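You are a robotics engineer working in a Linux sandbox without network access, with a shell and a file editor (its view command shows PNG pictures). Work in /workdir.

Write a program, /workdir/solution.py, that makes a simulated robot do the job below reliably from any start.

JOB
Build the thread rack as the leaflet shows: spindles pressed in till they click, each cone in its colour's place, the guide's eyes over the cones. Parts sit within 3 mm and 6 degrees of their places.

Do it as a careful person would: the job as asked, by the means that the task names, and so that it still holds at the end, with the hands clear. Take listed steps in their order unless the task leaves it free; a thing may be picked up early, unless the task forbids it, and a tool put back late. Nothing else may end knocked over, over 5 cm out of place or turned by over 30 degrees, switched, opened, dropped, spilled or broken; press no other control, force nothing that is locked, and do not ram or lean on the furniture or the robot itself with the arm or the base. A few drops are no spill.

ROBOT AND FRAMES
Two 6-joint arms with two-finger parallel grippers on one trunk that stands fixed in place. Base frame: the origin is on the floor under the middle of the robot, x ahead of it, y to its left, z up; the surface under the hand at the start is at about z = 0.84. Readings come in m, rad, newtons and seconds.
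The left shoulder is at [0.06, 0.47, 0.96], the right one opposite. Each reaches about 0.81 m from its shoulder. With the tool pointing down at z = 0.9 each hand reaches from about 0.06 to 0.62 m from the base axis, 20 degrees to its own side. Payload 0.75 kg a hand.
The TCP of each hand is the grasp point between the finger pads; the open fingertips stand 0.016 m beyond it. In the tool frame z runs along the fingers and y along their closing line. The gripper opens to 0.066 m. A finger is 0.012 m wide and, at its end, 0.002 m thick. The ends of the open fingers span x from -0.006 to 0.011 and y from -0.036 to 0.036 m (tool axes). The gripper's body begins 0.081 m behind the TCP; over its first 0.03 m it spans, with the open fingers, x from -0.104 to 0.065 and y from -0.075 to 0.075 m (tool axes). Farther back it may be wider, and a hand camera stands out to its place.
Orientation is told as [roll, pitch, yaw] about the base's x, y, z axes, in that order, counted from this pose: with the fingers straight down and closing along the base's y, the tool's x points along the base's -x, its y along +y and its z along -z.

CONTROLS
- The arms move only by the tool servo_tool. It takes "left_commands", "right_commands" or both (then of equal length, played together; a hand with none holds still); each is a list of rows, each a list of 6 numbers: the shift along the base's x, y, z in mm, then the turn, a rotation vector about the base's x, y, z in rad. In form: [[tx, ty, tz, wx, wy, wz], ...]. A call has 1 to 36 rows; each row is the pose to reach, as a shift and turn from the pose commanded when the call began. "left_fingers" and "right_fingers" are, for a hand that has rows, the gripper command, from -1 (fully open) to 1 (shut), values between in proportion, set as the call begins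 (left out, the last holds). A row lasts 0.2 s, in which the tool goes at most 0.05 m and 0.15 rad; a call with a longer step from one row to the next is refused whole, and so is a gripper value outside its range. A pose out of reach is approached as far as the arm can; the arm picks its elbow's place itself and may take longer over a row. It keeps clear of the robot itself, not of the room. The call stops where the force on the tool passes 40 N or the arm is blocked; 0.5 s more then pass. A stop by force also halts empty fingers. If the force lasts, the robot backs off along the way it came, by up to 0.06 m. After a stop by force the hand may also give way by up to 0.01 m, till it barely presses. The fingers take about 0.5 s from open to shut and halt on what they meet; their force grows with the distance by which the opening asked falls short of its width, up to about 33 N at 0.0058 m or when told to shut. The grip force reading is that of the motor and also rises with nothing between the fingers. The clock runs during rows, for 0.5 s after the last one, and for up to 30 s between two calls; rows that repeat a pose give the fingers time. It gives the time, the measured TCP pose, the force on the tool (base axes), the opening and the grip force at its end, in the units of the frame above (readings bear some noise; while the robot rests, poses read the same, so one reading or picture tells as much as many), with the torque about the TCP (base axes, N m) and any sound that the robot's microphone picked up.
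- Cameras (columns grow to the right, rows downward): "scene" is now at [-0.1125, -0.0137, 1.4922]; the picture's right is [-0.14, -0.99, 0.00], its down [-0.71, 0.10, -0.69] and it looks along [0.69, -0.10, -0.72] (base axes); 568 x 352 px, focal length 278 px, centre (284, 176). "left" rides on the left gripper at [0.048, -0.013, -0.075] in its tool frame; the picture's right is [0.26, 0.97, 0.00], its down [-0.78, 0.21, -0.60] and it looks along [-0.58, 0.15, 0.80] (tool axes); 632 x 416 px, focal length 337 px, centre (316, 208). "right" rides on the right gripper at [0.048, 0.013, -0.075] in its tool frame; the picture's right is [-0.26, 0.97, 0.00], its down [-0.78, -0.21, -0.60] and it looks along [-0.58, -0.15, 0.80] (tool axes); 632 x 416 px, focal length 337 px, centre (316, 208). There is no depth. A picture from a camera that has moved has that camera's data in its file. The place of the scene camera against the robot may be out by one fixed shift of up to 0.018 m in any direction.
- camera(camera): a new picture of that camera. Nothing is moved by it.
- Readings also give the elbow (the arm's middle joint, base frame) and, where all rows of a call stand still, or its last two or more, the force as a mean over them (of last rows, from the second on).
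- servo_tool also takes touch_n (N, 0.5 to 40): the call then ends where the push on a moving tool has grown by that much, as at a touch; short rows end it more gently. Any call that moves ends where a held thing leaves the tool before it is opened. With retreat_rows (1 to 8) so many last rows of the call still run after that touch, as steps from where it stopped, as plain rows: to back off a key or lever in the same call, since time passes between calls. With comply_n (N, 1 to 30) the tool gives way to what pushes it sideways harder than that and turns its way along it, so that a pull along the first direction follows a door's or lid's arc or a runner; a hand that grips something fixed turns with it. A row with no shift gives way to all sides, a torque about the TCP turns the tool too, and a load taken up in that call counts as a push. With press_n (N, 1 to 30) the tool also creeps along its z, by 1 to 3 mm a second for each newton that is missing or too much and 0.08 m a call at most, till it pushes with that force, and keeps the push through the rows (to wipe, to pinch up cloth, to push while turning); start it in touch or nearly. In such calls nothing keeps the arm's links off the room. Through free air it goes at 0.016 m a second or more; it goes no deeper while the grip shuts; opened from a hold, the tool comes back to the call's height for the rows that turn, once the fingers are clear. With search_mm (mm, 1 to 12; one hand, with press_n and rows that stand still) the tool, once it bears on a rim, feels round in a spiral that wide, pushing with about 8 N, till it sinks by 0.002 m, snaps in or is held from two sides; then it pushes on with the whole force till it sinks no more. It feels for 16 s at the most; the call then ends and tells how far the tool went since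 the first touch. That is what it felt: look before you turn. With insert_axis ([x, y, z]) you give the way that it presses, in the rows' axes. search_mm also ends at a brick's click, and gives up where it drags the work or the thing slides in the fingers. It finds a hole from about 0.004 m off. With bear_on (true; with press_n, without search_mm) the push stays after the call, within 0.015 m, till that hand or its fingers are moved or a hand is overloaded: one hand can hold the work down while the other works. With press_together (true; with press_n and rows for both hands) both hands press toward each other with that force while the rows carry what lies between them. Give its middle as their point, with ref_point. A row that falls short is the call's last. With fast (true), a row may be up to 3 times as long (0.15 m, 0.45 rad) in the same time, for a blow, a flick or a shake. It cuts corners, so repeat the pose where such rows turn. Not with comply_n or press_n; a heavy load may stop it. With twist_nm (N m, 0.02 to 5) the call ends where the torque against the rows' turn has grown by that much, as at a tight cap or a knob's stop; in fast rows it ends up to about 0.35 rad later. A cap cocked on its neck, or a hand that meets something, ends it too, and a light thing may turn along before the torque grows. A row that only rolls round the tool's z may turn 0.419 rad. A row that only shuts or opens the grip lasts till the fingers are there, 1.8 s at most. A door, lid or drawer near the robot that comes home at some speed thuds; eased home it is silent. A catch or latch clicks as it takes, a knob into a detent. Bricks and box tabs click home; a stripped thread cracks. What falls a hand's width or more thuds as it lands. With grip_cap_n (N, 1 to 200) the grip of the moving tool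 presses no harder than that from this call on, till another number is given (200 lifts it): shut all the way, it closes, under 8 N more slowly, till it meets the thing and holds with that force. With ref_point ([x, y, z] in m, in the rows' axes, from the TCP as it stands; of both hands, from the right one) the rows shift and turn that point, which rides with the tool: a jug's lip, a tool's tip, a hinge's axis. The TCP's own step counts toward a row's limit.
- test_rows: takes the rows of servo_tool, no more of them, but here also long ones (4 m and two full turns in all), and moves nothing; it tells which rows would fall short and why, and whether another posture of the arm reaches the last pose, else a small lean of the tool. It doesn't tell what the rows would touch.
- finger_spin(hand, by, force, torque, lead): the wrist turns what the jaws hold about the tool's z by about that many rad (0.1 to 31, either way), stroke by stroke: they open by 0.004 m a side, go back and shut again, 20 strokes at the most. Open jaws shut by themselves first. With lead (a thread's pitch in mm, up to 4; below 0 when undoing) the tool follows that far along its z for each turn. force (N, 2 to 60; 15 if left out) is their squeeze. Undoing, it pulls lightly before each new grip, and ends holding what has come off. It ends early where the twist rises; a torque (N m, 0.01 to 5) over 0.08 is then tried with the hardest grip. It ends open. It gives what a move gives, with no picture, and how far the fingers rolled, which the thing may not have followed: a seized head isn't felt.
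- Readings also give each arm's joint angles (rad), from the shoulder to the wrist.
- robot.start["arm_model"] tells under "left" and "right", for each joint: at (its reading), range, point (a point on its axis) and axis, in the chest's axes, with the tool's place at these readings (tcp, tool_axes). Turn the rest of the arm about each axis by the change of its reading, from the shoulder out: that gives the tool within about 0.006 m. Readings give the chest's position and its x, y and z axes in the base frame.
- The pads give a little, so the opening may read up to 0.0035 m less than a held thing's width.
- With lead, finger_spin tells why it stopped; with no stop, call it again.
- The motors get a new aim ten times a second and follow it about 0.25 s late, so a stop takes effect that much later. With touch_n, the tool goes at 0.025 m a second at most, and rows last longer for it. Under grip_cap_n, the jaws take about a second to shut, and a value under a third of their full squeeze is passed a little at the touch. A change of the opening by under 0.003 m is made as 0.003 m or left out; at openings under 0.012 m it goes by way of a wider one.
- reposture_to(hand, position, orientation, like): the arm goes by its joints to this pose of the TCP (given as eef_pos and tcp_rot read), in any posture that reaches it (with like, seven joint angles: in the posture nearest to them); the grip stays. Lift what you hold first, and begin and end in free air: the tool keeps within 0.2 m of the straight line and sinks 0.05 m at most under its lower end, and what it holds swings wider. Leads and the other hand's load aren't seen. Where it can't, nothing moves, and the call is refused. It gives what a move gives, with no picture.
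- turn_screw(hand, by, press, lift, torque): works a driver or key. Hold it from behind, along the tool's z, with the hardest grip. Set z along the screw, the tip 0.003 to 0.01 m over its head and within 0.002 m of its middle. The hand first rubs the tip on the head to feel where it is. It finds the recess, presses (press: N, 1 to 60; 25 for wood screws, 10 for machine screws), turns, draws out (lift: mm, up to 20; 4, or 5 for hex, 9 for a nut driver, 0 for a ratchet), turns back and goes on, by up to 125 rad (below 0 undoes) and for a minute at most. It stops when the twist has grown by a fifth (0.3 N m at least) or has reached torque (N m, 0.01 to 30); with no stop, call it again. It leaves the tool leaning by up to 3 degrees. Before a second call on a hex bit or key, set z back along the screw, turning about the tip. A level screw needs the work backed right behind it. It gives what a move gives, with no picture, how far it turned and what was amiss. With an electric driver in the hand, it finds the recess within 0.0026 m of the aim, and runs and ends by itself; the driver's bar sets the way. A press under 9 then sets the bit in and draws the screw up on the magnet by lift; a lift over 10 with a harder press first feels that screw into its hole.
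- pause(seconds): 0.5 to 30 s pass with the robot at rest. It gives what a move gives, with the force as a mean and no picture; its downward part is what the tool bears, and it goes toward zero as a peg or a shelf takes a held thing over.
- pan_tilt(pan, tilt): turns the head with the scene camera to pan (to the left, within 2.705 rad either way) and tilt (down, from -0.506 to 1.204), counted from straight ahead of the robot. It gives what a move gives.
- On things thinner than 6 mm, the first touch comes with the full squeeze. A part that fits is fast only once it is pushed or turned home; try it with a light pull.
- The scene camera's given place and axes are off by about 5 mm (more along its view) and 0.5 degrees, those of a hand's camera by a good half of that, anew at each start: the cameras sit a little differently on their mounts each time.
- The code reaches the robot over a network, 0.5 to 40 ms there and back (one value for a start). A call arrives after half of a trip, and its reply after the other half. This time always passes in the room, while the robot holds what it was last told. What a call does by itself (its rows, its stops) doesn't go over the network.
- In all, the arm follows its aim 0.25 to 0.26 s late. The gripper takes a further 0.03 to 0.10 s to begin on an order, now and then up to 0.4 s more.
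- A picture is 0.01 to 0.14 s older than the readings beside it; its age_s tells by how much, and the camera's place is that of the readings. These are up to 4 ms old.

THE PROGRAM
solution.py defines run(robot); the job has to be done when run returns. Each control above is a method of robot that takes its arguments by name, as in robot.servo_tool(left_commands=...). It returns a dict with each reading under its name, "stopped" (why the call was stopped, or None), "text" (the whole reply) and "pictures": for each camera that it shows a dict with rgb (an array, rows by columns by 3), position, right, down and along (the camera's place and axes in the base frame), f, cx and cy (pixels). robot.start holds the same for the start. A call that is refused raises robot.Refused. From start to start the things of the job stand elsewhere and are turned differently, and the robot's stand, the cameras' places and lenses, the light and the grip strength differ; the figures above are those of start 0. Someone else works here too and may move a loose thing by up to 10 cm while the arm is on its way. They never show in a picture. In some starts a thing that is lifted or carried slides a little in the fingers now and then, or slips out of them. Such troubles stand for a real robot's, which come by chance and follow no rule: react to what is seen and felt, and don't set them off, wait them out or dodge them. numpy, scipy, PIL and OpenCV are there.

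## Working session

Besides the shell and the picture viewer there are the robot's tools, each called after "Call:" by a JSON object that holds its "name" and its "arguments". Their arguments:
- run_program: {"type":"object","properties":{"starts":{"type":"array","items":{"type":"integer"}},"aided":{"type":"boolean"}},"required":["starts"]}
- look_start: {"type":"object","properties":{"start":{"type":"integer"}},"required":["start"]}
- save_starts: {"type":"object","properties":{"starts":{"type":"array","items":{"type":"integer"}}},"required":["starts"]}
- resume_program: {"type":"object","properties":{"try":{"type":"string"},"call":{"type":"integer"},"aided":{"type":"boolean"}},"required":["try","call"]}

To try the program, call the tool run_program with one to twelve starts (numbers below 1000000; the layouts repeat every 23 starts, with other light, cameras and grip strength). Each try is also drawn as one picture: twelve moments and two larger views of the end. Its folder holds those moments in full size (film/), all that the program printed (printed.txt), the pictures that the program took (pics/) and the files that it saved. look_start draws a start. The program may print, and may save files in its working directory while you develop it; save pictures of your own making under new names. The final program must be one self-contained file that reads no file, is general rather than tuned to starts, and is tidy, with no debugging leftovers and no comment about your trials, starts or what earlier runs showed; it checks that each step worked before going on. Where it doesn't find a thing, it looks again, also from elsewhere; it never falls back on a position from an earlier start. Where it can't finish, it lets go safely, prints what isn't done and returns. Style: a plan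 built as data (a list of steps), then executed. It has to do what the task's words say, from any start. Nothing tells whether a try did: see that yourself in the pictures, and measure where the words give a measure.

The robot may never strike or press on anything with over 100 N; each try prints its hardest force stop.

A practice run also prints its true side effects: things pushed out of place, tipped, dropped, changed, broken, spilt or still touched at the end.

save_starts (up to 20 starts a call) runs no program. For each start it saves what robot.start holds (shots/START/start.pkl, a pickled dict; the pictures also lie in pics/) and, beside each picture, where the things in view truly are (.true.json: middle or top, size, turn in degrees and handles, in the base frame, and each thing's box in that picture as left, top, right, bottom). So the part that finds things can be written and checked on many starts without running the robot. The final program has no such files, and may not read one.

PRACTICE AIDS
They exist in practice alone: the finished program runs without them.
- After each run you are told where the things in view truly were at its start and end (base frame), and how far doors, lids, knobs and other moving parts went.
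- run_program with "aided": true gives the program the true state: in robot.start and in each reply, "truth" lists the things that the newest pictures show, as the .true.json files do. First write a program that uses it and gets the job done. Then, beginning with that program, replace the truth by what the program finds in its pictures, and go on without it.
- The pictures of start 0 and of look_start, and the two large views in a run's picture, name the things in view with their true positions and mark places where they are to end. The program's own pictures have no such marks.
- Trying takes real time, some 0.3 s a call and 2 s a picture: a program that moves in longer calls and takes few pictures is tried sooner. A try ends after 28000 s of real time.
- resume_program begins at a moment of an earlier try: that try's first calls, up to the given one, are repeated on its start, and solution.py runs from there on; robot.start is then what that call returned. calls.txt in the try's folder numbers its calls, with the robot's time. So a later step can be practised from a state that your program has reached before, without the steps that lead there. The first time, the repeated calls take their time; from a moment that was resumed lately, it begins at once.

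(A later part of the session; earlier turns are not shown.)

```bash
cd /workdir && cat src/h_lookout.py src/i_kinds.py
```

```text
# ---------------------------------------------------------------------------
# Looking round the cell, and finding things in it
# ---------------------------------------------------------------------------
FOUND_RATINGS = (0.65, 0.45)
SEARCH_AREA = np.array([[0.2, -0.85], [0.8, 0.65]])
SWEEP = [(x, y) for y in (0, 200, -200, 420, -420) for x in (-80, 130)]
GRID = 2 * MM
RESTING_DOUBT = doubts((8, 8, 0.3), (0.3, 0.3, 10))
TIPPED_DOUBT = doubts((8, 8, 4), (12, 12, 10))
PERCHED_DOUBT = doubts(9, 12)
SLID_DOUBT = doubts((3, 0.5, 3), (2, 4, 2))


class Lookout(Cell):
    def __init__(self, robot):
        super().__init__(robot)
        self.head = Body(self.belief, "scene")
        self.fingers = [finger for arm in self.arms for finger in arm.fingers.values()]
        self.disproved = []

    def blockers(self, view, *without):
        """All that may hide things in a view, as (shape, pose, margin)."""
        limbs = [(*solid, 8 * MM) for arm in self.arms if arm is not view.arm for solid in arm.solids()[:-2]]
        return limbs + [(b.shape, b.pose, b.rim) for b in self.located + self.fingers if b not in without]

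    def snapshot(self, arm):
        camera = arm.camera if arm else self.head
        picture = self.robot.camera(camera=camera.name)["pictures"][camera.name]
        if camera.offset is None:
            axes = Rotation.from_matrix(np.c_[picture["right"], picture["down"], picture["along"]]).as_matrix()
            camera.put(pose(picture["position"], axes), doubts(10, 0.5))
        return View(picture, camera, arm)

    def study(self, view, bodies, fresh=()):
        """Fits bodies to a picture; view.sights tells how well each was seen."""
        view.sights.update(Observation(view, bodies, self.blockers(view, *bodies)).refine(fresh))

    def look(self, arm=None):
        """Takes a picture with a hand's camera or, with no arm, the head's, and brings the belief up to it."""
        view = self.snapshot(arm)
        self.study(view, self.placed + (self.fingers if arm else []))
        loose = [thing for thing in self.placed if thing.kind.loose and not thing.mounted
                 and thing.parent not in self.arms]
        for thing in loose:
            back_in_sight = view.sees(thing, 0.6) and not self.is_phantom(view, thing.kind, thing.middle)
            thing.missing = view.misses(thing, 0.6) or (thing.missing and not back_in_sight)
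            if thing.missing and thing.lost_at is None:
                thing.lost_at = thing.middle
        self.disproved += [(thing.kind, thing.middle) for thing in loose if arm and view.misses(thing)]
        doubted = [thing for thing in loose if view.misses(thing, 0.6) and view.sees(thing)]
        self.seek(view)
        for thing in doubted:
            thing.missing = False
        for thing in self.located if arm else ():
            thing.seen_close |= view.sees(thing, 0.6)
            if thing in loose and view.sees(thing) and not thing.kind.stances and lean(thing.pose) > 45 * DEG:
                self.compare_ends(view, thing)
        return view

    def compare_ends(self, view, thing):
        """Takes a lying rod to be the other way round once the pictures, most of all the close ones, speak for it."""
        other_way = thing.pose @ pose(2 * thing.shape.middle, rot(X, math.pi))
        this, other = (self.try_guess(view, thing, where, PERCHED_DOUBT / 4)[0] for where in (thing.pose, other_way))
        thing.right_way_round += (this - other) / norm(thing.middle - view.camera.pose[:3, 3]) ** 2
        if thing.right_way_round < 0:
            thing.right_way_round *= -1
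            thing.put(other_way, PERCHED_DOUBT / 3, about=pose(thing.middle))
            self.study(view, [thing], [thing])

    def vantage(self, arm, points, distances, steepness, obstacles):
        """Joint angles from which a hand's camera sees most of these points, at about this angle from above."""
        target, mount = points.mean(0), inverse(arm.pose) @ arm.camera.pose
        outward = heading(target - arm.shoulder)
        tools = []
        for distance, aside, tilt in itertools.product(distances, range(-75, 76, 15), range(5, 111, 10)):
            axes = grip_axes(outward + aside * DEG, tilt * DEG)
            tools.append(pose(target - axes @ apply(mount, unit([0, -0.22, 1]) * distance), axes))
        tools = np.array(tools)
        q = arm.angles_for(tools)
        tools, q = tools[joint_room(q) > 0.05], q[joint_room(q) > 0.05]
        eyes = tools @ mount
        sight = target - eyes[:, :3, 3]
        cost = (np.abs(np.arccos(-unit(sight)[:, Z]) - steepness) + 4 * np.abs(norm(sight) - distances[0])
                + 0.08 * norm(q - arm.q))
        best = np.argsort(cost)[:120]
        if len(best):
            best = best[clearance(arm, q[best], WIDEST, obstacles) > TRAVEL_ROOM - 2 * MM][:30]
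        for i in best:
            local = apply(inverse(eyes[i]), points)
            hidden = (np.abs(local[:, :2]) > local[:, 2:] * [0.88, 0.56]).any(1)
            for shape, where in obstacles + arm.solids(q[i], WIDEST)[-2:]:
                back = inverse(where)
                hidden |= shape.hides(apply(back, points), apply(back, eyes[i, :3, 3]), 0)
            cost[i] += 3 * hidden.mean()
        return q[min(best, key=cost.__getitem__)] if len(best) else None

    def inspect(self, arm, spot, steepness=0.2):
        """Looks at a spot with a hand's camera. Returns the view, or None if the hand cannot get there."""
        q = self.vantage(arm, np.atleast_2d(spot), (0.3, 0.24, 0.36), steepness, self.obstacles())
        if q is None:
            return None
        self.make_way(arm, q, WIDEST)
        path = self.route(arm, q, WIDEST)
        if path is None:
            return None
        arm.follow(path, WIDEST)
        return self.look(arm)

    def find_board(self, view):
        """Locates the board by its mat."""
        xs, ys = (np.arange(*ends, 4 * MM) for ends in SEARCH_AREA.T)
        ground = np.dstack([*np.meshgrid(xs, ys, indexing="ij"), np.full((len(xs), len(ys)), BOARD_TOP)])
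        mat = cv2.remap(view.likeness(MAT_TINT), view.project(ground).astype(np.float32), None, cv2.INTER_LINEAR) > 0.2
        labels, count = ndimage.label(ndimage.binary_opening(ndimage.binary_closing(mat, iterations=2), iterations=2))
        for label in range(1, count + 1):
            centre, sides, angle = cv2.minAreaRect((ground[labels == label, :2] / MM).astype(np.float32))
            if norm(np.sort(sides) * MM - 2 * BOARD_HALF) < 0.06:
                yaw = wrap(angle * DEG + (sides[0] > sides[1]) * math.pi / 2, math.pi)
                where = pose([*np.array(centre) * MM, BOARD_TOP], rot(Z, yaw))
                self.board.put(where, doubts((50, 50, 0.2), (0.05, 0.05, 3)))
                return True
        return False

    def resting(self, shape, rotation, spot):
        """How a shape rests with its middle over a spot, perhaps tipped over an edge, and the doubts of that pose."""
        points, height, deviations = (shape.skin - shape.middle) @ rotation.T, TABLE, RESTING_DOUBT
        for floor in self.located:
            if floor.kind.floor and floor.shape is not shape:
                far_corner, back = floor.shape.solids[0].corners.max(0), inverse(floor.pose)
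                top = floor.pose[Z, 3] + far_corner[Z]
                low = np.vstack([np.zeros(3), points[points[:, Z] <= points[:, Z].min() + abs(top - height)]])
                outside = (np.abs(apply(back, low + [*spot[:2], top])) - far_corner)[:, :2].max(1)
                if outside[0] < 0:
                    height = top
                elif outside.min() < -2 * MM:
                    outward = -unit(low[outside < 0].mean(0) * [1, 1, 0])
                    span = (low @ outward).max() - (low[outside < 0] @ outward).max()
                    tip = turn(np.cross(UP, outward) * math.atan2(top - height, span))
                    rotation, points = tip @ rotation, points @ tip.T
                if outside[0] > -8 * MM and outside.min() < 6 * MM:
                    deviations = TIPPED_DOUBT
        return pose([*spot[:2], height - points[:, Z].min()] - rotation @ shape.middle, rotation), deviations

    def ground(self, view, kind):
        """The pixels of a grid over the area of a kind, and whether the view shows each spot unhidden."""
        xs, ys = (np.arange(*ends, GRID) for ends in kind.area.T)
        height = kind.anchor[Z] if kind.stances else kind.girth / 2
        points = apply(self.board.pose, np.dstack([*np.meshgrid(xs, ys), np.full((len(ys), len(xs)), height)]))
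        pixels, eye = view.project(points), view.camera.pose[:3, 3]
        coarse, shown = points[::2, ::2].reshape(-1, 3), view.shows(pixels[::2, ::2]).ravel()
        for shape, where, margin in self.blockers(view, *[thing for thing in self.things if thing.kind.floor]):
            back = inverse(where)
            shown[shown] = ~shape.hides(apply(back, coarse[shown]), apply(back, eye), margin + 2 * MM)
        shown = shown.reshape(points[::2, ::2].shape[:2]).repeat(2, 0).repeat(2, 1)
        return pixels.astype(np.float32), shown[:len(ys), :len(xs)]

    def seeds(self, view, kind):
        """(pixel, stances, worth) where a thing of this kind may be: its colour is there, or a rod stands out."""
        pixels, shown = self.ground(view, kind)
        size = kind.girth / GRID
        if kind.stances:
            likeness = cv2.remap(view.likeness(kind.tint), pixels, None, cv2.INTER_LINEAR) * shown
            blobs = cv2.GaussianBlur(likeness, (0, 0), size / 4) - 0.6 * cv2.GaussianBlur(likeness, (0, 0), size)
            return [(pixels[spot], kind.stances, 1.0) for spot in peaks(blobs, 0.08, size, 9)]
        scores, headings = rod_scores(cv2.remap(view.rgb, pixels, None, cv2.INTER_LINEAR), shown,
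                                      kind.shape.height / GRID, size)
        headings = (headings + heading(self.board.pose[:3, X])) / DEG
        return [(pixels[spot], turned(90, [headings[spot]]), min(1, scores[spot] / 0.42))
                for spot in peaks(scores, 0.25, 3 * size, 6)]

    def guesses(self, view, kind):
        """(rating, pose, doubts, worth of the seed) for a thing of this kind at each seed, the best first."""
        shape, found = kind.shape, []
        own_fingers = [(*solid, 1 * MM) for solid in view.arm.solids()[-2:]] if view.arm else []

        def placed(pixel, rotation):
            height = BOARD_TOP + kind.anchor[Z] * abs(rotation[Z, Z])
            for _ in range(3):
                middle = view.point_at(pixel, height) + rotation @ (shape.middle - kind.anchor)
                where, deviations = self.resting(shape, rotation, middle)
                height = apply(where, kind.anchor)[Z]
            return where, deviations

        for seed, stances, worth in self.seeds(view, kind):
            rated = []
            for rotation in stances:
                where, _ = placed(seed, rotation)
                pixels, normals, depth, _ = view.lay_out(view.trace(shape, where, own_fingers), where)
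                if len(pixels) >= 12:
                    reach = int(0.7 * view.focal * min(shape.size, 2 * kind.girth) / depth.mean()) + 2
                    score, shift = view.slide(pixels, normals, reach)[0]
                    where, deviations = placed(seed + shift, rotation)
                    rated.append((score * worth * kind.plausibility(view, where), where, deviations, worth))
            found += sorted(rated, key=lambda guess: -guess[0])[:3]
        return sorted(found, key=lambda guess: -guess[0])

    def try_guess(self, view, thing, where, deviations, holder=None, reaches=NEAR_REACHES):
        """Fits a thing from a guessed pose and rates the fit; the belief is left as it was."""
        kept = self.belief.value.copy(), self.belief.cov.copy(), dict(vars(thing))
        blockers = self.blockers(view, thing)
        self.belief.cov[:] = 0
        thing.put(where, deviations, holder, holder.pose if holder else pose(apply(where, thing.shape.middle)))
        support, count = Observation(view, [thing], blockers).refine([thing], reaches)[thing]
        where = thing.pose
        self.belief.value, self.belief.cov, thing.__dict__ = kept
        return support * min(1, count / 25), where

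    def is_phantom(self, view, kind, middle):
        """Whether the head sees a thing where a hand's camera has found none."""
        return not view.arm and any(kind is other and norm(middle - spot) < 20 * MM for other, spot in self.disproved)

    def credibility(self, view, kind, where):
        """What a fit's rating is worth: by its colour, by how much of it shows, and by whether it can be there."""
        shape, middle = kind.shape, apply(where, kind.shape.middle)
        body = apply(where, np.vstack([shape.skin, kind.anchor]))
        if min(other.shape.distance(apply(inverse(other.pose), body)).min() for other in self.located) < -4.5 * MM:
            return 0.0
        twins = [other for other in self.located if other.kind is kind and norm(other.middle - middle) < 0.7 * kind.girth]
        if twins or body[:, Z].min() < TABLE - 4 * MM or self.is_phantom(view, kind, middle):
            return 0.0
        shown, whole = (len(view.trace(shape, where, blockers).points) for blockers in (self.blockers(view), []))
        return kind.plausibility(view, where) * min(1.0, 0.45 + 0.7 * shown / max(whole, 1))

    def candidates(self, view, lost):
        """(rating, pose, doubts) of fits for lost things of one kind, the best first. They are likelier near
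        where they were lost. A hand's camera also tries them perched on something."""
        def nearness(where):
            middle = apply(where, thing.shape.middle)
            distances = [0 if t.lost_at is None else norm((middle - t.lost_at)[:2]) for t in lost]
            return np.interp(min(distances), [0.12, 0.25], [1, 0.8 if thing.kind.tint else 0.6])

        found, thing = [], lost[0]
        guesses = sorted(self.guesses(view, thing.kind), key=lambda guess: -guess[0] * nearness(guess[1]))
        for _, guess, deviations, worth in guesses[:2 * len(lost) + 3]:
            support, where = self.try_guess(view, thing, guess, deviations)
            fits = [(support, where, deviations)]
            if view.arm and thing.kind.grips and support < 0.75:
                sight = view.camera.pose[:3, 3] - apply(guess, thing.shape.middle)
                support, where = self.try_guess(view, thing, moved(guess, sight * 8 * MM / sight[Z]), PERCHED_DOUBT,
                                                reaches=FAR_REACHES[2:])
                fits.append((support - 0.1, where, PERCHED_DOUBT))
            found += [(support * worth * nearness(where) * self.credibility(view, thing.kind, where), where, deviations)
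                      for support, where, deviations in fits]
        return sorted(found, key=lambda guess: -guess[0])

    def seek(self, view):
        """Seeks all lost things in a picture, first the plain ones, which may hide part of the others."""
        kinds = dict.fromkeys(thing.kind for thing in self.things if thing.kind.loose)
        for needed, kind in itertools.product(FOUND_RATINGS, kinds):
            lost = [thing for thing in self.things if thing.kind is kind and not thing.known and not thing.mounted]
            for rating, where, deviations in self.candidates(view, lost) if lost else ():
                if not lost or rating < needed or not self.credibility(view, kind, where):
                    continue
                middle = apply(where, kind.shape.middle)
                thing = min(lost, key=lambda t: 0.2 if t.offset is None else norm(t.middle - middle))
                if not view.sees(thing) or rating > view.sights[thing][0] * kind.plausibility(view, thing.pose) + 0.08:
                    lost.remove(thing)
                    thing.put(where, deviations * [4, 4, 1, 1, 1, 1], about=pose(middle))
                    thing.seen_close, thing.right_way_round = False, 0.0
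                    self.study(view, [thing], [thing])

    def refit_held(self, view, arm):
        """Finds a thing anew that may have slid or swung in the fingers."""
        thing, blockers, guesses = arm.held, self.blockers(view, arm.held), []
        for angle in range(-30, 31, 3):
            where = arm.pose @ pose(rotation=rot(Y, angle * DEG)) @ inverse(arm.pose) @ thing.pose
            pixels, normals, _, rates = view.lay_out(view.trace(thing.shape, where, blockers), where)
            if len(pixels) >= 12:
                plane = arm.pose[:3, [X, Z]]
                slopes = rates[..., :3].mean(0) @ plane
                for score, shift in view.slide(pixels, normals, 45, 1)[:2]:
                    slid = plane @ np.linalg.solve(slopes.T @ slopes + 600 ** 2 * np.eye(2), slopes.T @ shift)
                    guesses.append((score - 4 * norm(slid), moved(where, slid)))
        guesses.sort(key=lambda guess: -guess[0])
        tried = [self.try_guess(view, thing, where, SLID_DOUBT, arm) for _, where in guesses[:4]]
        rating, where = max(tried, key=lambda guess: guess[0], default=(0, None))
        if rating > max(0.45, view.sights[thing][0] + 0.06):
            thing.put(where, SLID_DOUBT, arm, arm.pose)
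            self.study(view, [thing], [thing])

    def turn_head(self, pan, tilt):
        self.robot.pan_tilt(pan=pan, tilt=tilt)
        self.head.offset = None

    def inspect_in_turn(self, sights, enough):
        """Looks at one (spot, steepness) after another with the nearest hand that gets there, till it is enough."""
        for spot, steepness in sights:
            for arm in sorted(self.arms, key=lambda arm: norm(spot - arm.shoulder)):
                if enough():
                    return
                if not arm.held and self.inspect(arm, spot, steepness):
                    break

    def search(self, things):
        """Looks for lost things from one place after another, till one of them is found."""
        for arm in self.arms:
            self.park(arm)
        self.look()
        sights = list(itertools.product([t.lost_at for t in things if t.lost_at is not None], (0.2, 0.6)))
        sights += [(apply(self.board.pose, np.array([x, y, 20]) * MM), 0.3) for x, y in SWEEP]
        self.inspect_in_turn(sights, lambda: any(thing.known for thing in things))

    def make_sure_of(self, thing):
        """Finds a thing, and has a hand's camera bear out what only the head has seen."""
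        for _ in range(2):
            if not thing.known:
                self.search([thing])
            if thing.known:
                self.inspect_in_turn([(thing.middle, 0.2), (thing.middle, 0.6)],
                                     lambda: thing.seen_close or not thing.known)
            if thing.known or thing.offset is None:
                return
# ---------------------------------------------------------------------------
# The kinds of things: how they look, rest and are gripped
# ---------------------------------------------------------------------------
TIP_MIDDLE = 4.5
LOWER_TIP, UPPER_TIP = (-0.5, 15.4), (9.5, 16.3)


@dataclasses.dataclass(frozen=True)
class Grip:
    """A way to grip a thing, in mm and degrees: the point `pinch` (x, z) of the tool goes to the thing's `spot`.
    A grip that `gives` serves to pass the thing to the other hand. The fingers `dip` lower, if the ground lets them."""
    spot: tuple
    pinch: tuple
    tilts: range
    best_tilt: float
    width: float
    opening: float
    gives: bool = False
    azimuth: float = 0
    cost: float = 0
    dip: float = 0


@dataclasses.dataclass(frozen=True)
class Hold:
    """The tool's pose in a thing's own axes."""
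    pose: np.ndarray
    grip: Grip
    cost: float


@dataclasses.dataclass(frozen=True, eq=False)
class Kind:
    shape: Shape
    grips: tuple = ()
    symmetry: int = 36
    tint: Tint = None
    girth: float = 0.0
    stances: tuple = ()
    rests: tuple = ()
    coloured: slice = dataclasses.field(default_factory=lambda: slice(None))
    area: np.ndarray = dataclasses.field(default_factory=lambda: TABLE_AREA)
    floor: bool = False
    soft: bool = False

    @property
    def loose(self):
        return bool(self.stances or self.grips)

    def anchor(self):
        return np.vstack([solid.corners for solid in self.shape.solids[self.coloured]]).mean(0)

    def turns(self):
        """The turns about its own z that leave the thing as it is."""
        return np.array([pose(rotation=rot(Z, 2 * math.pi * i / self.symmetry)) for i in range(self.symmetry)])

    def holds(self):
        holds = []
        for grip in self.grips:
            for tilt, camera_below in itertools.product(grip.tilts, (False, True)):
                axes = grip_axes(grip.azimuth * DEG, tilt * DEG) @ rot(Z, math.pi * camera_below)
                pinch = [2 * TIP_MIDDLE - grip.pinch[0] if camera_below else grip.pinch[0], 0, grip.pinch[1]]
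                holds.append(Hold(pose((grip.spot - axes @ pinch) * MM, axes), grip,
                                  grip.cost + abs(tilt - grip.best_tilt) / 40 + 1.5 * camera_below))
        return holds

    def plausibility(self, view, where):
        if not self.tint:
            return 1.0
        return min(1, 1.6 * view.tinted(self, where)) * (1 if lean(where) < 45 * DEG else 0.85)


def turned(tilt, headings):
    return tuple(rot(Z, a * DEG) @ rot(Y, tilt * DEG) for a in headings)


UPRIGHT = turned(0, [0])
ALL_ROUND = range(0, 360, 15)
BLACK = Tint((-0.06, 0.07, -0.4), (0.1, 0.1, 0.55))
GREY = Tint((-0.07, 0.06, 0.45), (0.07, 0.05, 0.35))
CREAM = Tint((-0.02, -0.04, 0.92), (0.1, 0.1, 0.25))
THREADS = {"red": Tint((0.93, 0.04, -0.2), (0.3, 0.2, 0.5)), "yellow": Tint((0.17, -0.85, 0.3), (0.2, 0.35, 0.6)),
           "blue": Tint((-0.34, 0.6, 0.0), (0.2, 0.2, 0.6))}

BASE_KIND = Kind(BASE, (), 1, CREAM, 0.11, turned(0, range(-48, 49, 6)), coloured=slice(1),
                 area=np.outer([-0.9, 0.9], BOARD_HALF), floor=True)
SPINDLE_KIND = Kind(SPINDLE, (Grip((0, 0, 36), (3.5, 5), range(25, 86, 5), 45, 10, 32),
                              Grip((0, 0, 54), (3.5, 5), range(25, 86, 5), 45, 10, 32, cost=0.8),
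                              Grip((0, 0, 72), (3.5, 5), range(25, 86, 5), 45, 10, 32, cost=2),
                              Grip((3.5, 0, 38), UPPER_TIP, range(40, 86, 5), 60, 10, 28, cost=2)),
                    girth=0.01, rests=turned(90, range(0, 360, 90)))
PAD_KIND = Kind(PAD, (Grip((0, 0, 5.5), (1.5, 12), range(0, 61, 5), 25, 55.8, 66, dip=1.5),), 36, GREY, 0.05,
                UPRIGHT, UPRIGHT, soft=True)
HOLDER_KIND = Kind(HOLDER, (Grip((0, 0, 21), (3, 9), range(0, 91, 6), 30, 33, 56),), 36, BLACK, 0.034,
                   UPRIGHT + turned(97, ALL_ROUND), UPRIGHT)
CONE_KINDS = {colour: Kind(CONE, (Grip((0, 0, 62), (3.5, 6), range(30, 91, 5), 50, 45, 66),), 36, tint, 0.045,
                           UPRIGHT + turned(95.7, ALL_ROUND), UPRIGHT, slice(1, 2)) for colour, tint in THREADS.items()}
MAST_KIND = Kind(MAST, tuple(Grip((x, 0, z), pinch, range(45, 96, 5), 70, 12, 34, gives=z < 150, cost=cost)
                             for z in (185, 170, 105, 90) for x, pinch, cost in ((0, (3.5, 4), 0), (4.5, UPPER_TIP, 1))),
                 4, girth=0.012, rests=turned(90, range(0, 360, 90)))
GUIDE_KIND = Kind(GUIDE, (Grip((2, 0, 13.5), LOWER_TIP, range(20, 56, 5), 45, 21.4, 40),
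                          Grip((3, 0, 16.5), LOWER_TIP, range(60, 96, 5), 70, 21.4, 40),
                          Grip((0, 45, 2.5), LOWER_TIP, range(5, 46, 10), 25, 9, 30, gives=True, azimuth=-90),
                          Grip((0, -45, 2.5), LOWER_TIP, range(5, 46, 10), 25, 9, 30, gives=True, azimuth=90)),
                  1, BLACK, 0.018, turned(0, range(-90, 91, 6)), turned(0, (-30, 0, 30)), slice(2))
```

```bash
cd /workdir && cat src/j_planner.py src/l_job.py
```

```text
# ---------------------------------------------------------------------------
# Choosing arms and grips that take a thing from where it is to its seat
# ---------------------------------------------------------------------------
STANDOFF = 55 * MM
HOVER = 20 * MM
DETOUR_COST = 5.0
FAILURE_COST = 2.5


@dataclasses.dataclass(frozen=True)
class Seat:
    """A thing's place in the axes of its host, how far it slides down to it, how well it must be aimed,
    and the forces to press it home with."""
    host: Thing
    offset: np.ndarray
    depth: float
    play: float
    forces: tuple = ()
    clicks: bool = False

    @property
    def pose(self):
        return self.host.pose @ self.offset


class Station:
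    """A pose at which an arm grips or lets go of a thing, and what each hold costs there.
    The fingers may come close to the ground, but keep away from the other obstacles."""

    def __init__(self, arm, kind, holds, where, rise, ground, others, failures):
        self.arm, self.holds, self.where, self.rise, self.others, self.known = arm, holds, where, rise, others, {}
        self.ground, self.slack = ground + [(kind.shape, where)], 1.0 if len(holds) == 1 else 0.0
        self.tools = tools = where @ kind.turns @ np.array([hold.pose for hold in holds])[:, None]
        self.q = q = arm.angles_for([tools, backed(tools, STANDOFF / 2.5), backed(tools, STANDOFF),
                                     pose(UP * rise) @ tools])
        room, sweep = joint_room(q).min(0), np.abs(q - q[0]).max((0, -1))
        self.costs = (6 * np.maximum(0.3 - room, 0) + 4 * np.abs(tools[..., Z, Y]) + sweep
                      + 0.25 * np.abs(q[0, ..., 3]) + 0.1 * np.abs(q[0, ..., 5]))
        for failed in failures:
            self.costs += FAILURE_COST * (norm(q[0] - failed) < 0.4)
        self.costs[(room < 0.05 - 0.06 * self.slack) | (sweep > 1.1 + 0.2 * self.slack)] = np.inf
        self.bounds = self.costs.min(1)

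    def best(self, index):
        """Cost and tool pose of the best way round to use a hold."""
        if index not in self.known:
            usable = np.argsort(self.costs[index])[:max(1, np.isfinite(self.costs[index]).sum())]
            q, opening = self.q[:, index, usable], self.holds[index].grip.opening * MM
            low = clearance(self.arm, q[:3].reshape(-1, 6), opening, self.ground).reshape(3, -1).min(0)
            room = clearance(self.arm, q.reshape(-1, 6), opening, self.others).reshape(4, -1).min(0)
            costs = self.costs[index, usable] + 200 * np.maximum(15 * MM - room, 0)
            costs += (1 - self.slack) * 500 * np.maximum(1 * MM - low, 0)
            costs[(low < -(1 + 4 * self.slack) * MM) | (room < (2 - 3 * self.slack) * MM)] = np.inf
            self.known[index] = costs.min(), self.tools[index, usable[costs.argmin()]]
        return self.known[index]


class InHand:
    """Stands for the station at which a thing was gripped, once it is in the hand."""
    bounds = np.zeros(1)

    def __init__(self, arm):
        self.arm, self.holds = arm, [Hold(inverse(arm.held.pose) @ arm.pose, arm.grip, 0.0)]

    def best(self, _):
        return 0.0, self.arm.pose


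@dataclasses.dataclass
class Leg:
    """One arm carries a thing from one station to the next."""
    cost: float
    source: Station
    target: Station
    index: int

    @property
    def arm(self):
        return self.source.arm

    @property
    def hold(self):
        return self.source.holds[self.index]

    @property
    def end(self):
        """The thing's pose at the target, turned as the hand will have it."""
        return self.target.best(self.index)[1] @ inverse(self.hold.pose)


def cheapest_leg(source, target, giving=(False,)):
    own = np.array([hold.cost if hold.grip.gives in giving else np.inf for hold in source.holds])
    bounds, best = own + source.bounds + target.bounds, Leg(np.inf, source, target, 0)
    for index in np.argsort(bounds):
        if bounds[index] >= best.cost:
            break
        cost = own[index] + source.best(index)[0]
        if cost < best.cost and cost + target.best(index)[0] < best.cost:
            best = Leg(cost + target.best(index)[0], source, target, index)
    return best


def cost_of(legs):
    return sum(leg.cost for leg in legs) + DETOUR_COST * (len(legs) - 1)


def cheapest(legs):
    return min(legs, key=lambda leg: leg.cost)


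class Planner(Lookout):
    def __init__(self, robot):
        super().__init__(robot)
        self.failures = {arm: [] for arm in self.arms}

    def station(self, arm, thing, where, rise, holds=None, extra=(), without=None):
        floors = [other for other in self.placed if other.kind.floor or other is thing.parent]
        ground = self.furniture[:2] + [(floor.shape, floor.pose) for floor in floors]
        others = self.obstacles(thing, without, *floors)[2:] + list(extra)
        return Station(arm, thing.kind, holds or thing.kind.holds, where, rise, ground, others, self.failures[arm])

    def sources(self, thing, without=None):
        """Where each arm would get a thing from."""
        if thing.parent in self.arms:
            return [InHand(thing.parent)]
        rise = HOVER + (thing.depth if thing.parent else 10 * MM)
        return [self.station(arm, thing, thing.pose, rise, without=without) for arm in self.arms]

    def leg_to(self, thing, sources, where, rise, giving=(False,)):
        return cheapest(cheapest_leg(source, self.station(source.arm, thing, where, rise, source.holds), giving)
                        for source in sources)

    def free_spots(self, thing, shunned=None):
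        """Poses in which a thing could rest with room round it, well apart, those best in reach first."""
        grid = np.array(list(itertools.product(range(-132, 121, 12), range(-516, 517, 12), [0]))) * MM
        spots, found, chosen = apply(self.board.pose, grid), [], []
        reach = np.max([norm(spots[:, :2] - arm.shoulder[:2]) for arm in self.arms], axis=0)
        for rotation in thing.kind.rests:
            skin = (thinned(thing.shape.skin, 12 * MM) - thing.shape.middle) @ rotation.T
            points = (spots[:, None] + skin - UP * skin[:, Z].min()).reshape(-1, 3)
            room = np.min([other.shape.distance(apply(inverse(other.pose), points)).reshape(len(spots), -1).min(1)
                           for other in self.placed if other not in (thing, self.board)], axis=0)
            on_mat = (np.abs(grid[:, None, :2] + skin[:, :2]) < BOARD_HALF).all(2)
            usable = (room > 7 * MM) & ((on_mat.mean(1) > 0.8) | ~on_mat.any(1) & (np.abs(grid[:, Y]) > 0.43))
            usable &= (grid[:, X] + skin[:, X].min() > TABLE_AREA[0, X] + 0.02)
            costs = reach + 3 * np.maximum(30 * MM - room, 0)
            if shunned is not None:
                costs += 3 * np.maximum(0.2 - norm(spots - shunned), 0)
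            found += [(costs[i], spots[i], rotation) for i in np.flatnonzero(usable)]
        for _, spot, rotation in sorted(found, key=lambda entry: entry[0]):
            apart = (15 + len(chosen)) * MM
            if all(norm(spot - other) > apart for other, turned in chosen if turned is rotation):
                chosen.append((spot, rotation))
        return [self.resting(thing.shape, rotation, spot)[0] for spot, rotation in chosen]

    def relays(self, thing, sources, targets):
        """Ways on which the thing is set down and gripped anew."""
        count = 0
        for spot in self.free_spots(thing):
            first = self.leg_to(thing, sources, spot, HOVER, (False, True))
            if first.cost < np.inf:
                middles = [self.station(arm, thing, spot, HOVER) for arm in self.arms]
                legs = [first, cheapest(map(cheapest_leg, middles, targets))]
                if thing.kind.grips[-1].gives and legs[1].cost > DETOUR_COST + 2:
                    legs = min([legs] + [[first] + way for way in self.handovers(thing, middles, targets)], key=cost_of)
                yield legs
                count += cost_of(legs) < np.inf
                if count == 5:
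                    return

    def handovers(self, thing, sources, targets):
        """Ways on which one hand passes the thing to the other in the air."""
        sources = [source for source in sources
                   if any(hold.grip.gives and source.bounds[i] < np.inf for i, hold in enumerate(source.holds))]
        for source, x, y, yaw in itertools.product(sources, (0.38, 0.46), (-0.06, 0.06), (-45, 0, 45)):
            meeting = pose((x, y, 1.06 - thing.shape.height / 2.5), rot(Z, yaw * DEG))
            first = self.leg_to(thing, [source], meeting, 0, (True,))
            if first.cost < np.inf:
                q = first.arm.angles_for(first.target.best(first.index)[1])
                yield [first, self.takeover(thing, first.arm, q, first.end, targets)]

    def takeover(self, thing, giver, q, where, targets):
        """The leg of the hand that takes a thing over from a giver whose joints stand at q."""
        taken = self.station(giver.partner, thing, where, 0, extra=giver.solids(q, 34 * MM))
        return cheapest_leg(taken, targets[self.arms.index(giver.partner)])

    def targets(self, thing, seat):
        return [self.station(arm, thing, seat.pose, seat.depth + HOVER) for arm in self.arms]

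    def plan_legs(self, thing, seat, without=None):
        """The cheapest way to take a thing to its seat, if need be as though another thing were not there."""
        sources = self.sources(thing, without)
        ways = [[self.leg_to(thing, sources, seat.pose, seat.depth + HOVER)]]
        for detours in (self.handovers, self.relays):
            if min(map(cost_of, ways)) > DETOUR_COST + (2 if len(ways) == 1 else 12):
                ways += detours(thing, sources, self.targets(thing, seat))
        return min(ways, key=cost_of)
# ---------------------------------------------------------------------------
# The job
# ---------------------------------------------------------------------------
HEAD_TURNS = [(-0.1, 0.9), (-0.1, 0.8), (0.1, 1.0), (-0.3, 0.9), (0.3, 0.85)]
TRIES = 6
SURVEY_SPOTS = [((0, 250), 0.2), ((-50, 420), 0.1), ((30, 60), 0.5)]


@dataclasses.dataclass(frozen=True)
class Step:
    part: str
    place: str


PLAN = ([Step("spindle", place) for place in ("right", "middle", "left")]
        + [Step("pad", place) for place in ("right", "middle", "left")]
        + [Step("holder", place) for place in ("left", "middle", "right")]
        + [Step("red cone", "left"), Step("yellow cone", "middle"), Step("blue cone", "right"),
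           Step("mast", "socket"), Step("guide", "socket")])


def at(x, y, z=0):
    return pose(np.array([x, y, z]) * MM)


class Job(Handler):
    def __init__(self, robot):
        super().__init__(robot)
        self.base = self.add("base", BASE_KIND)
        self.cones = {colour: self.add(colour + " cone", kind) for colour, kind in CONE_KINDS.items()}
        self.pads, self.holders, self.spindles = ([self.add(name, kind) for _ in HOLE_PLACES] for name, kind in (
            ("pad", PAD_KIND), ("holder", HOLDER_KIND), ("spindle", SPINDLE_KIND)))
        self.guide, self.mast = self.add("guide", GUIDE_KIND), self.add("mast", MAST_KIND)
        self.done = {}
        self.stands = [self.add("stand", Kind(shape)) for shape in (STAND, STAND, STAND, MAST_BLOCK)]

    def map_table(self, view):
        for stand, part, place in zip(self.stands, self.spindles + [self.mast], STAND_PLACES + [MAST_BLOCK_PLACE]):
            stand.put(self.board.pose @ at(*place), doubts(0.1, 0.1), self.board)
            part.put(stand.pose, doubts(0.2, 0.5), stand)
            part.depth = stand.shape.height
        self.study(view, self.located, [self.board])
        self.furniture[1:] = [(TABLE_TOP, self.board.pose), (LEAFLET, self.board.pose @ at(315, -17, -11))]
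        self.seek(view)

    def survey(self):
        for arm in self.arms:
            arm.reset_aim()
            arm.follow(joint_path(arm, [arm.q, arm.q + [0, -0.25, 0, 0, 0, 0]]))
            self.park(arm)
        for pan, tilt in HEAD_TURNS:
            self.turn_head(pan, tilt)
            view = self.snapshot(None)
            if self.find_board(view):
                break
        else:
            raise Trouble("the kit's board is not in sight")
        self.map_table(view)
        for arm in self.arms:
            for (x, y), steepness in SURVEY_SPOTS:
                self.inspect(arm, apply(self.board.pose, np.array([x, y * arm.side, 20]) * MM), steepness)
        for thing in self.things:
            if thing.kind.stances:
                self.make_sure_of(thing)

    def seat(self, step):
        if step.part == "spindle":
            return Seat(self.base, at(*HOLE_PLACES[step.place], 3), 15 * MM, 1 * MM, tuple(range(8, 37, 3)), True)
        if step.part == "mast":
            return Seat(self.base, at(*SOCKET_PLACE, 18), 26 * MM, 1.2 * MM, (6, 10))
        if step.part == "guide":
            return Seat(self.mast, at(0, 0, 180.5), 19.5 * MM, 1.5 * MM, (6, 10))
        height = 15 if step.part == "pad" else 24
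        return Seat(self.done[Step("spindle", step.place)], at(0, 0, height), (90 - height) * MM,
                    (3 if "cone" in step.part else 1.5) * MM)

    def carry_out(self, step):
        """Mounts one part, trying anew after a mishap."""
        seat = self.seat(step)
        things = [thing for thing in self.things if thing.name == step.part and not thing.mounted]
        self.failures = {arm: [] for arm in self.arms}
        self.board.loosen(NUDGED_DOUBT / 4)
        self.look()
        for tries_left in range(TRIES)[::-1]:
            try:
                home = [thing for thing in things if self.is_seated(thing, seat)]
                self.done[step] = home[0] if home else self.mount(things, seat)
                self.done[step].mounted = True
                return
            except Trouble as trouble:
                print(f"{step.part}, {step.place}: {trouble}")
                self.recover([seat] + [Seat(stand, pose(), stand.shape.height, 0) for stand in self.stands])
                if not tries_left:
                    raise
                self.look()

    def finish(self):
        """Sets down what the hands still hold, and takes them away from the work."""
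        for arm in self.arms:
            with contextlib.suppress(Trouble, self.robot.Refused):
                if arm.held:
                    self.put_aside(arm.held)
        for arm in self.arms * 2:
            with contextlib.suppress(Trouble, self.robot.Refused):
                self.park(arm)


def run(robot):
    job = Job(robot)
    try:
        job.survey()
        for step in PLAN:
            job.carry_out(step)
    except (Trouble, robot.Refused) as trouble:
        print(f"Giving up: {trouble}")
    job.finish()
    undone = [f"{step.part} ({step.place})" for step in PLAN if step not in job.done]
    print("Not done: " + ", ".join(undone) if undone else "The thread rack is built.")
```

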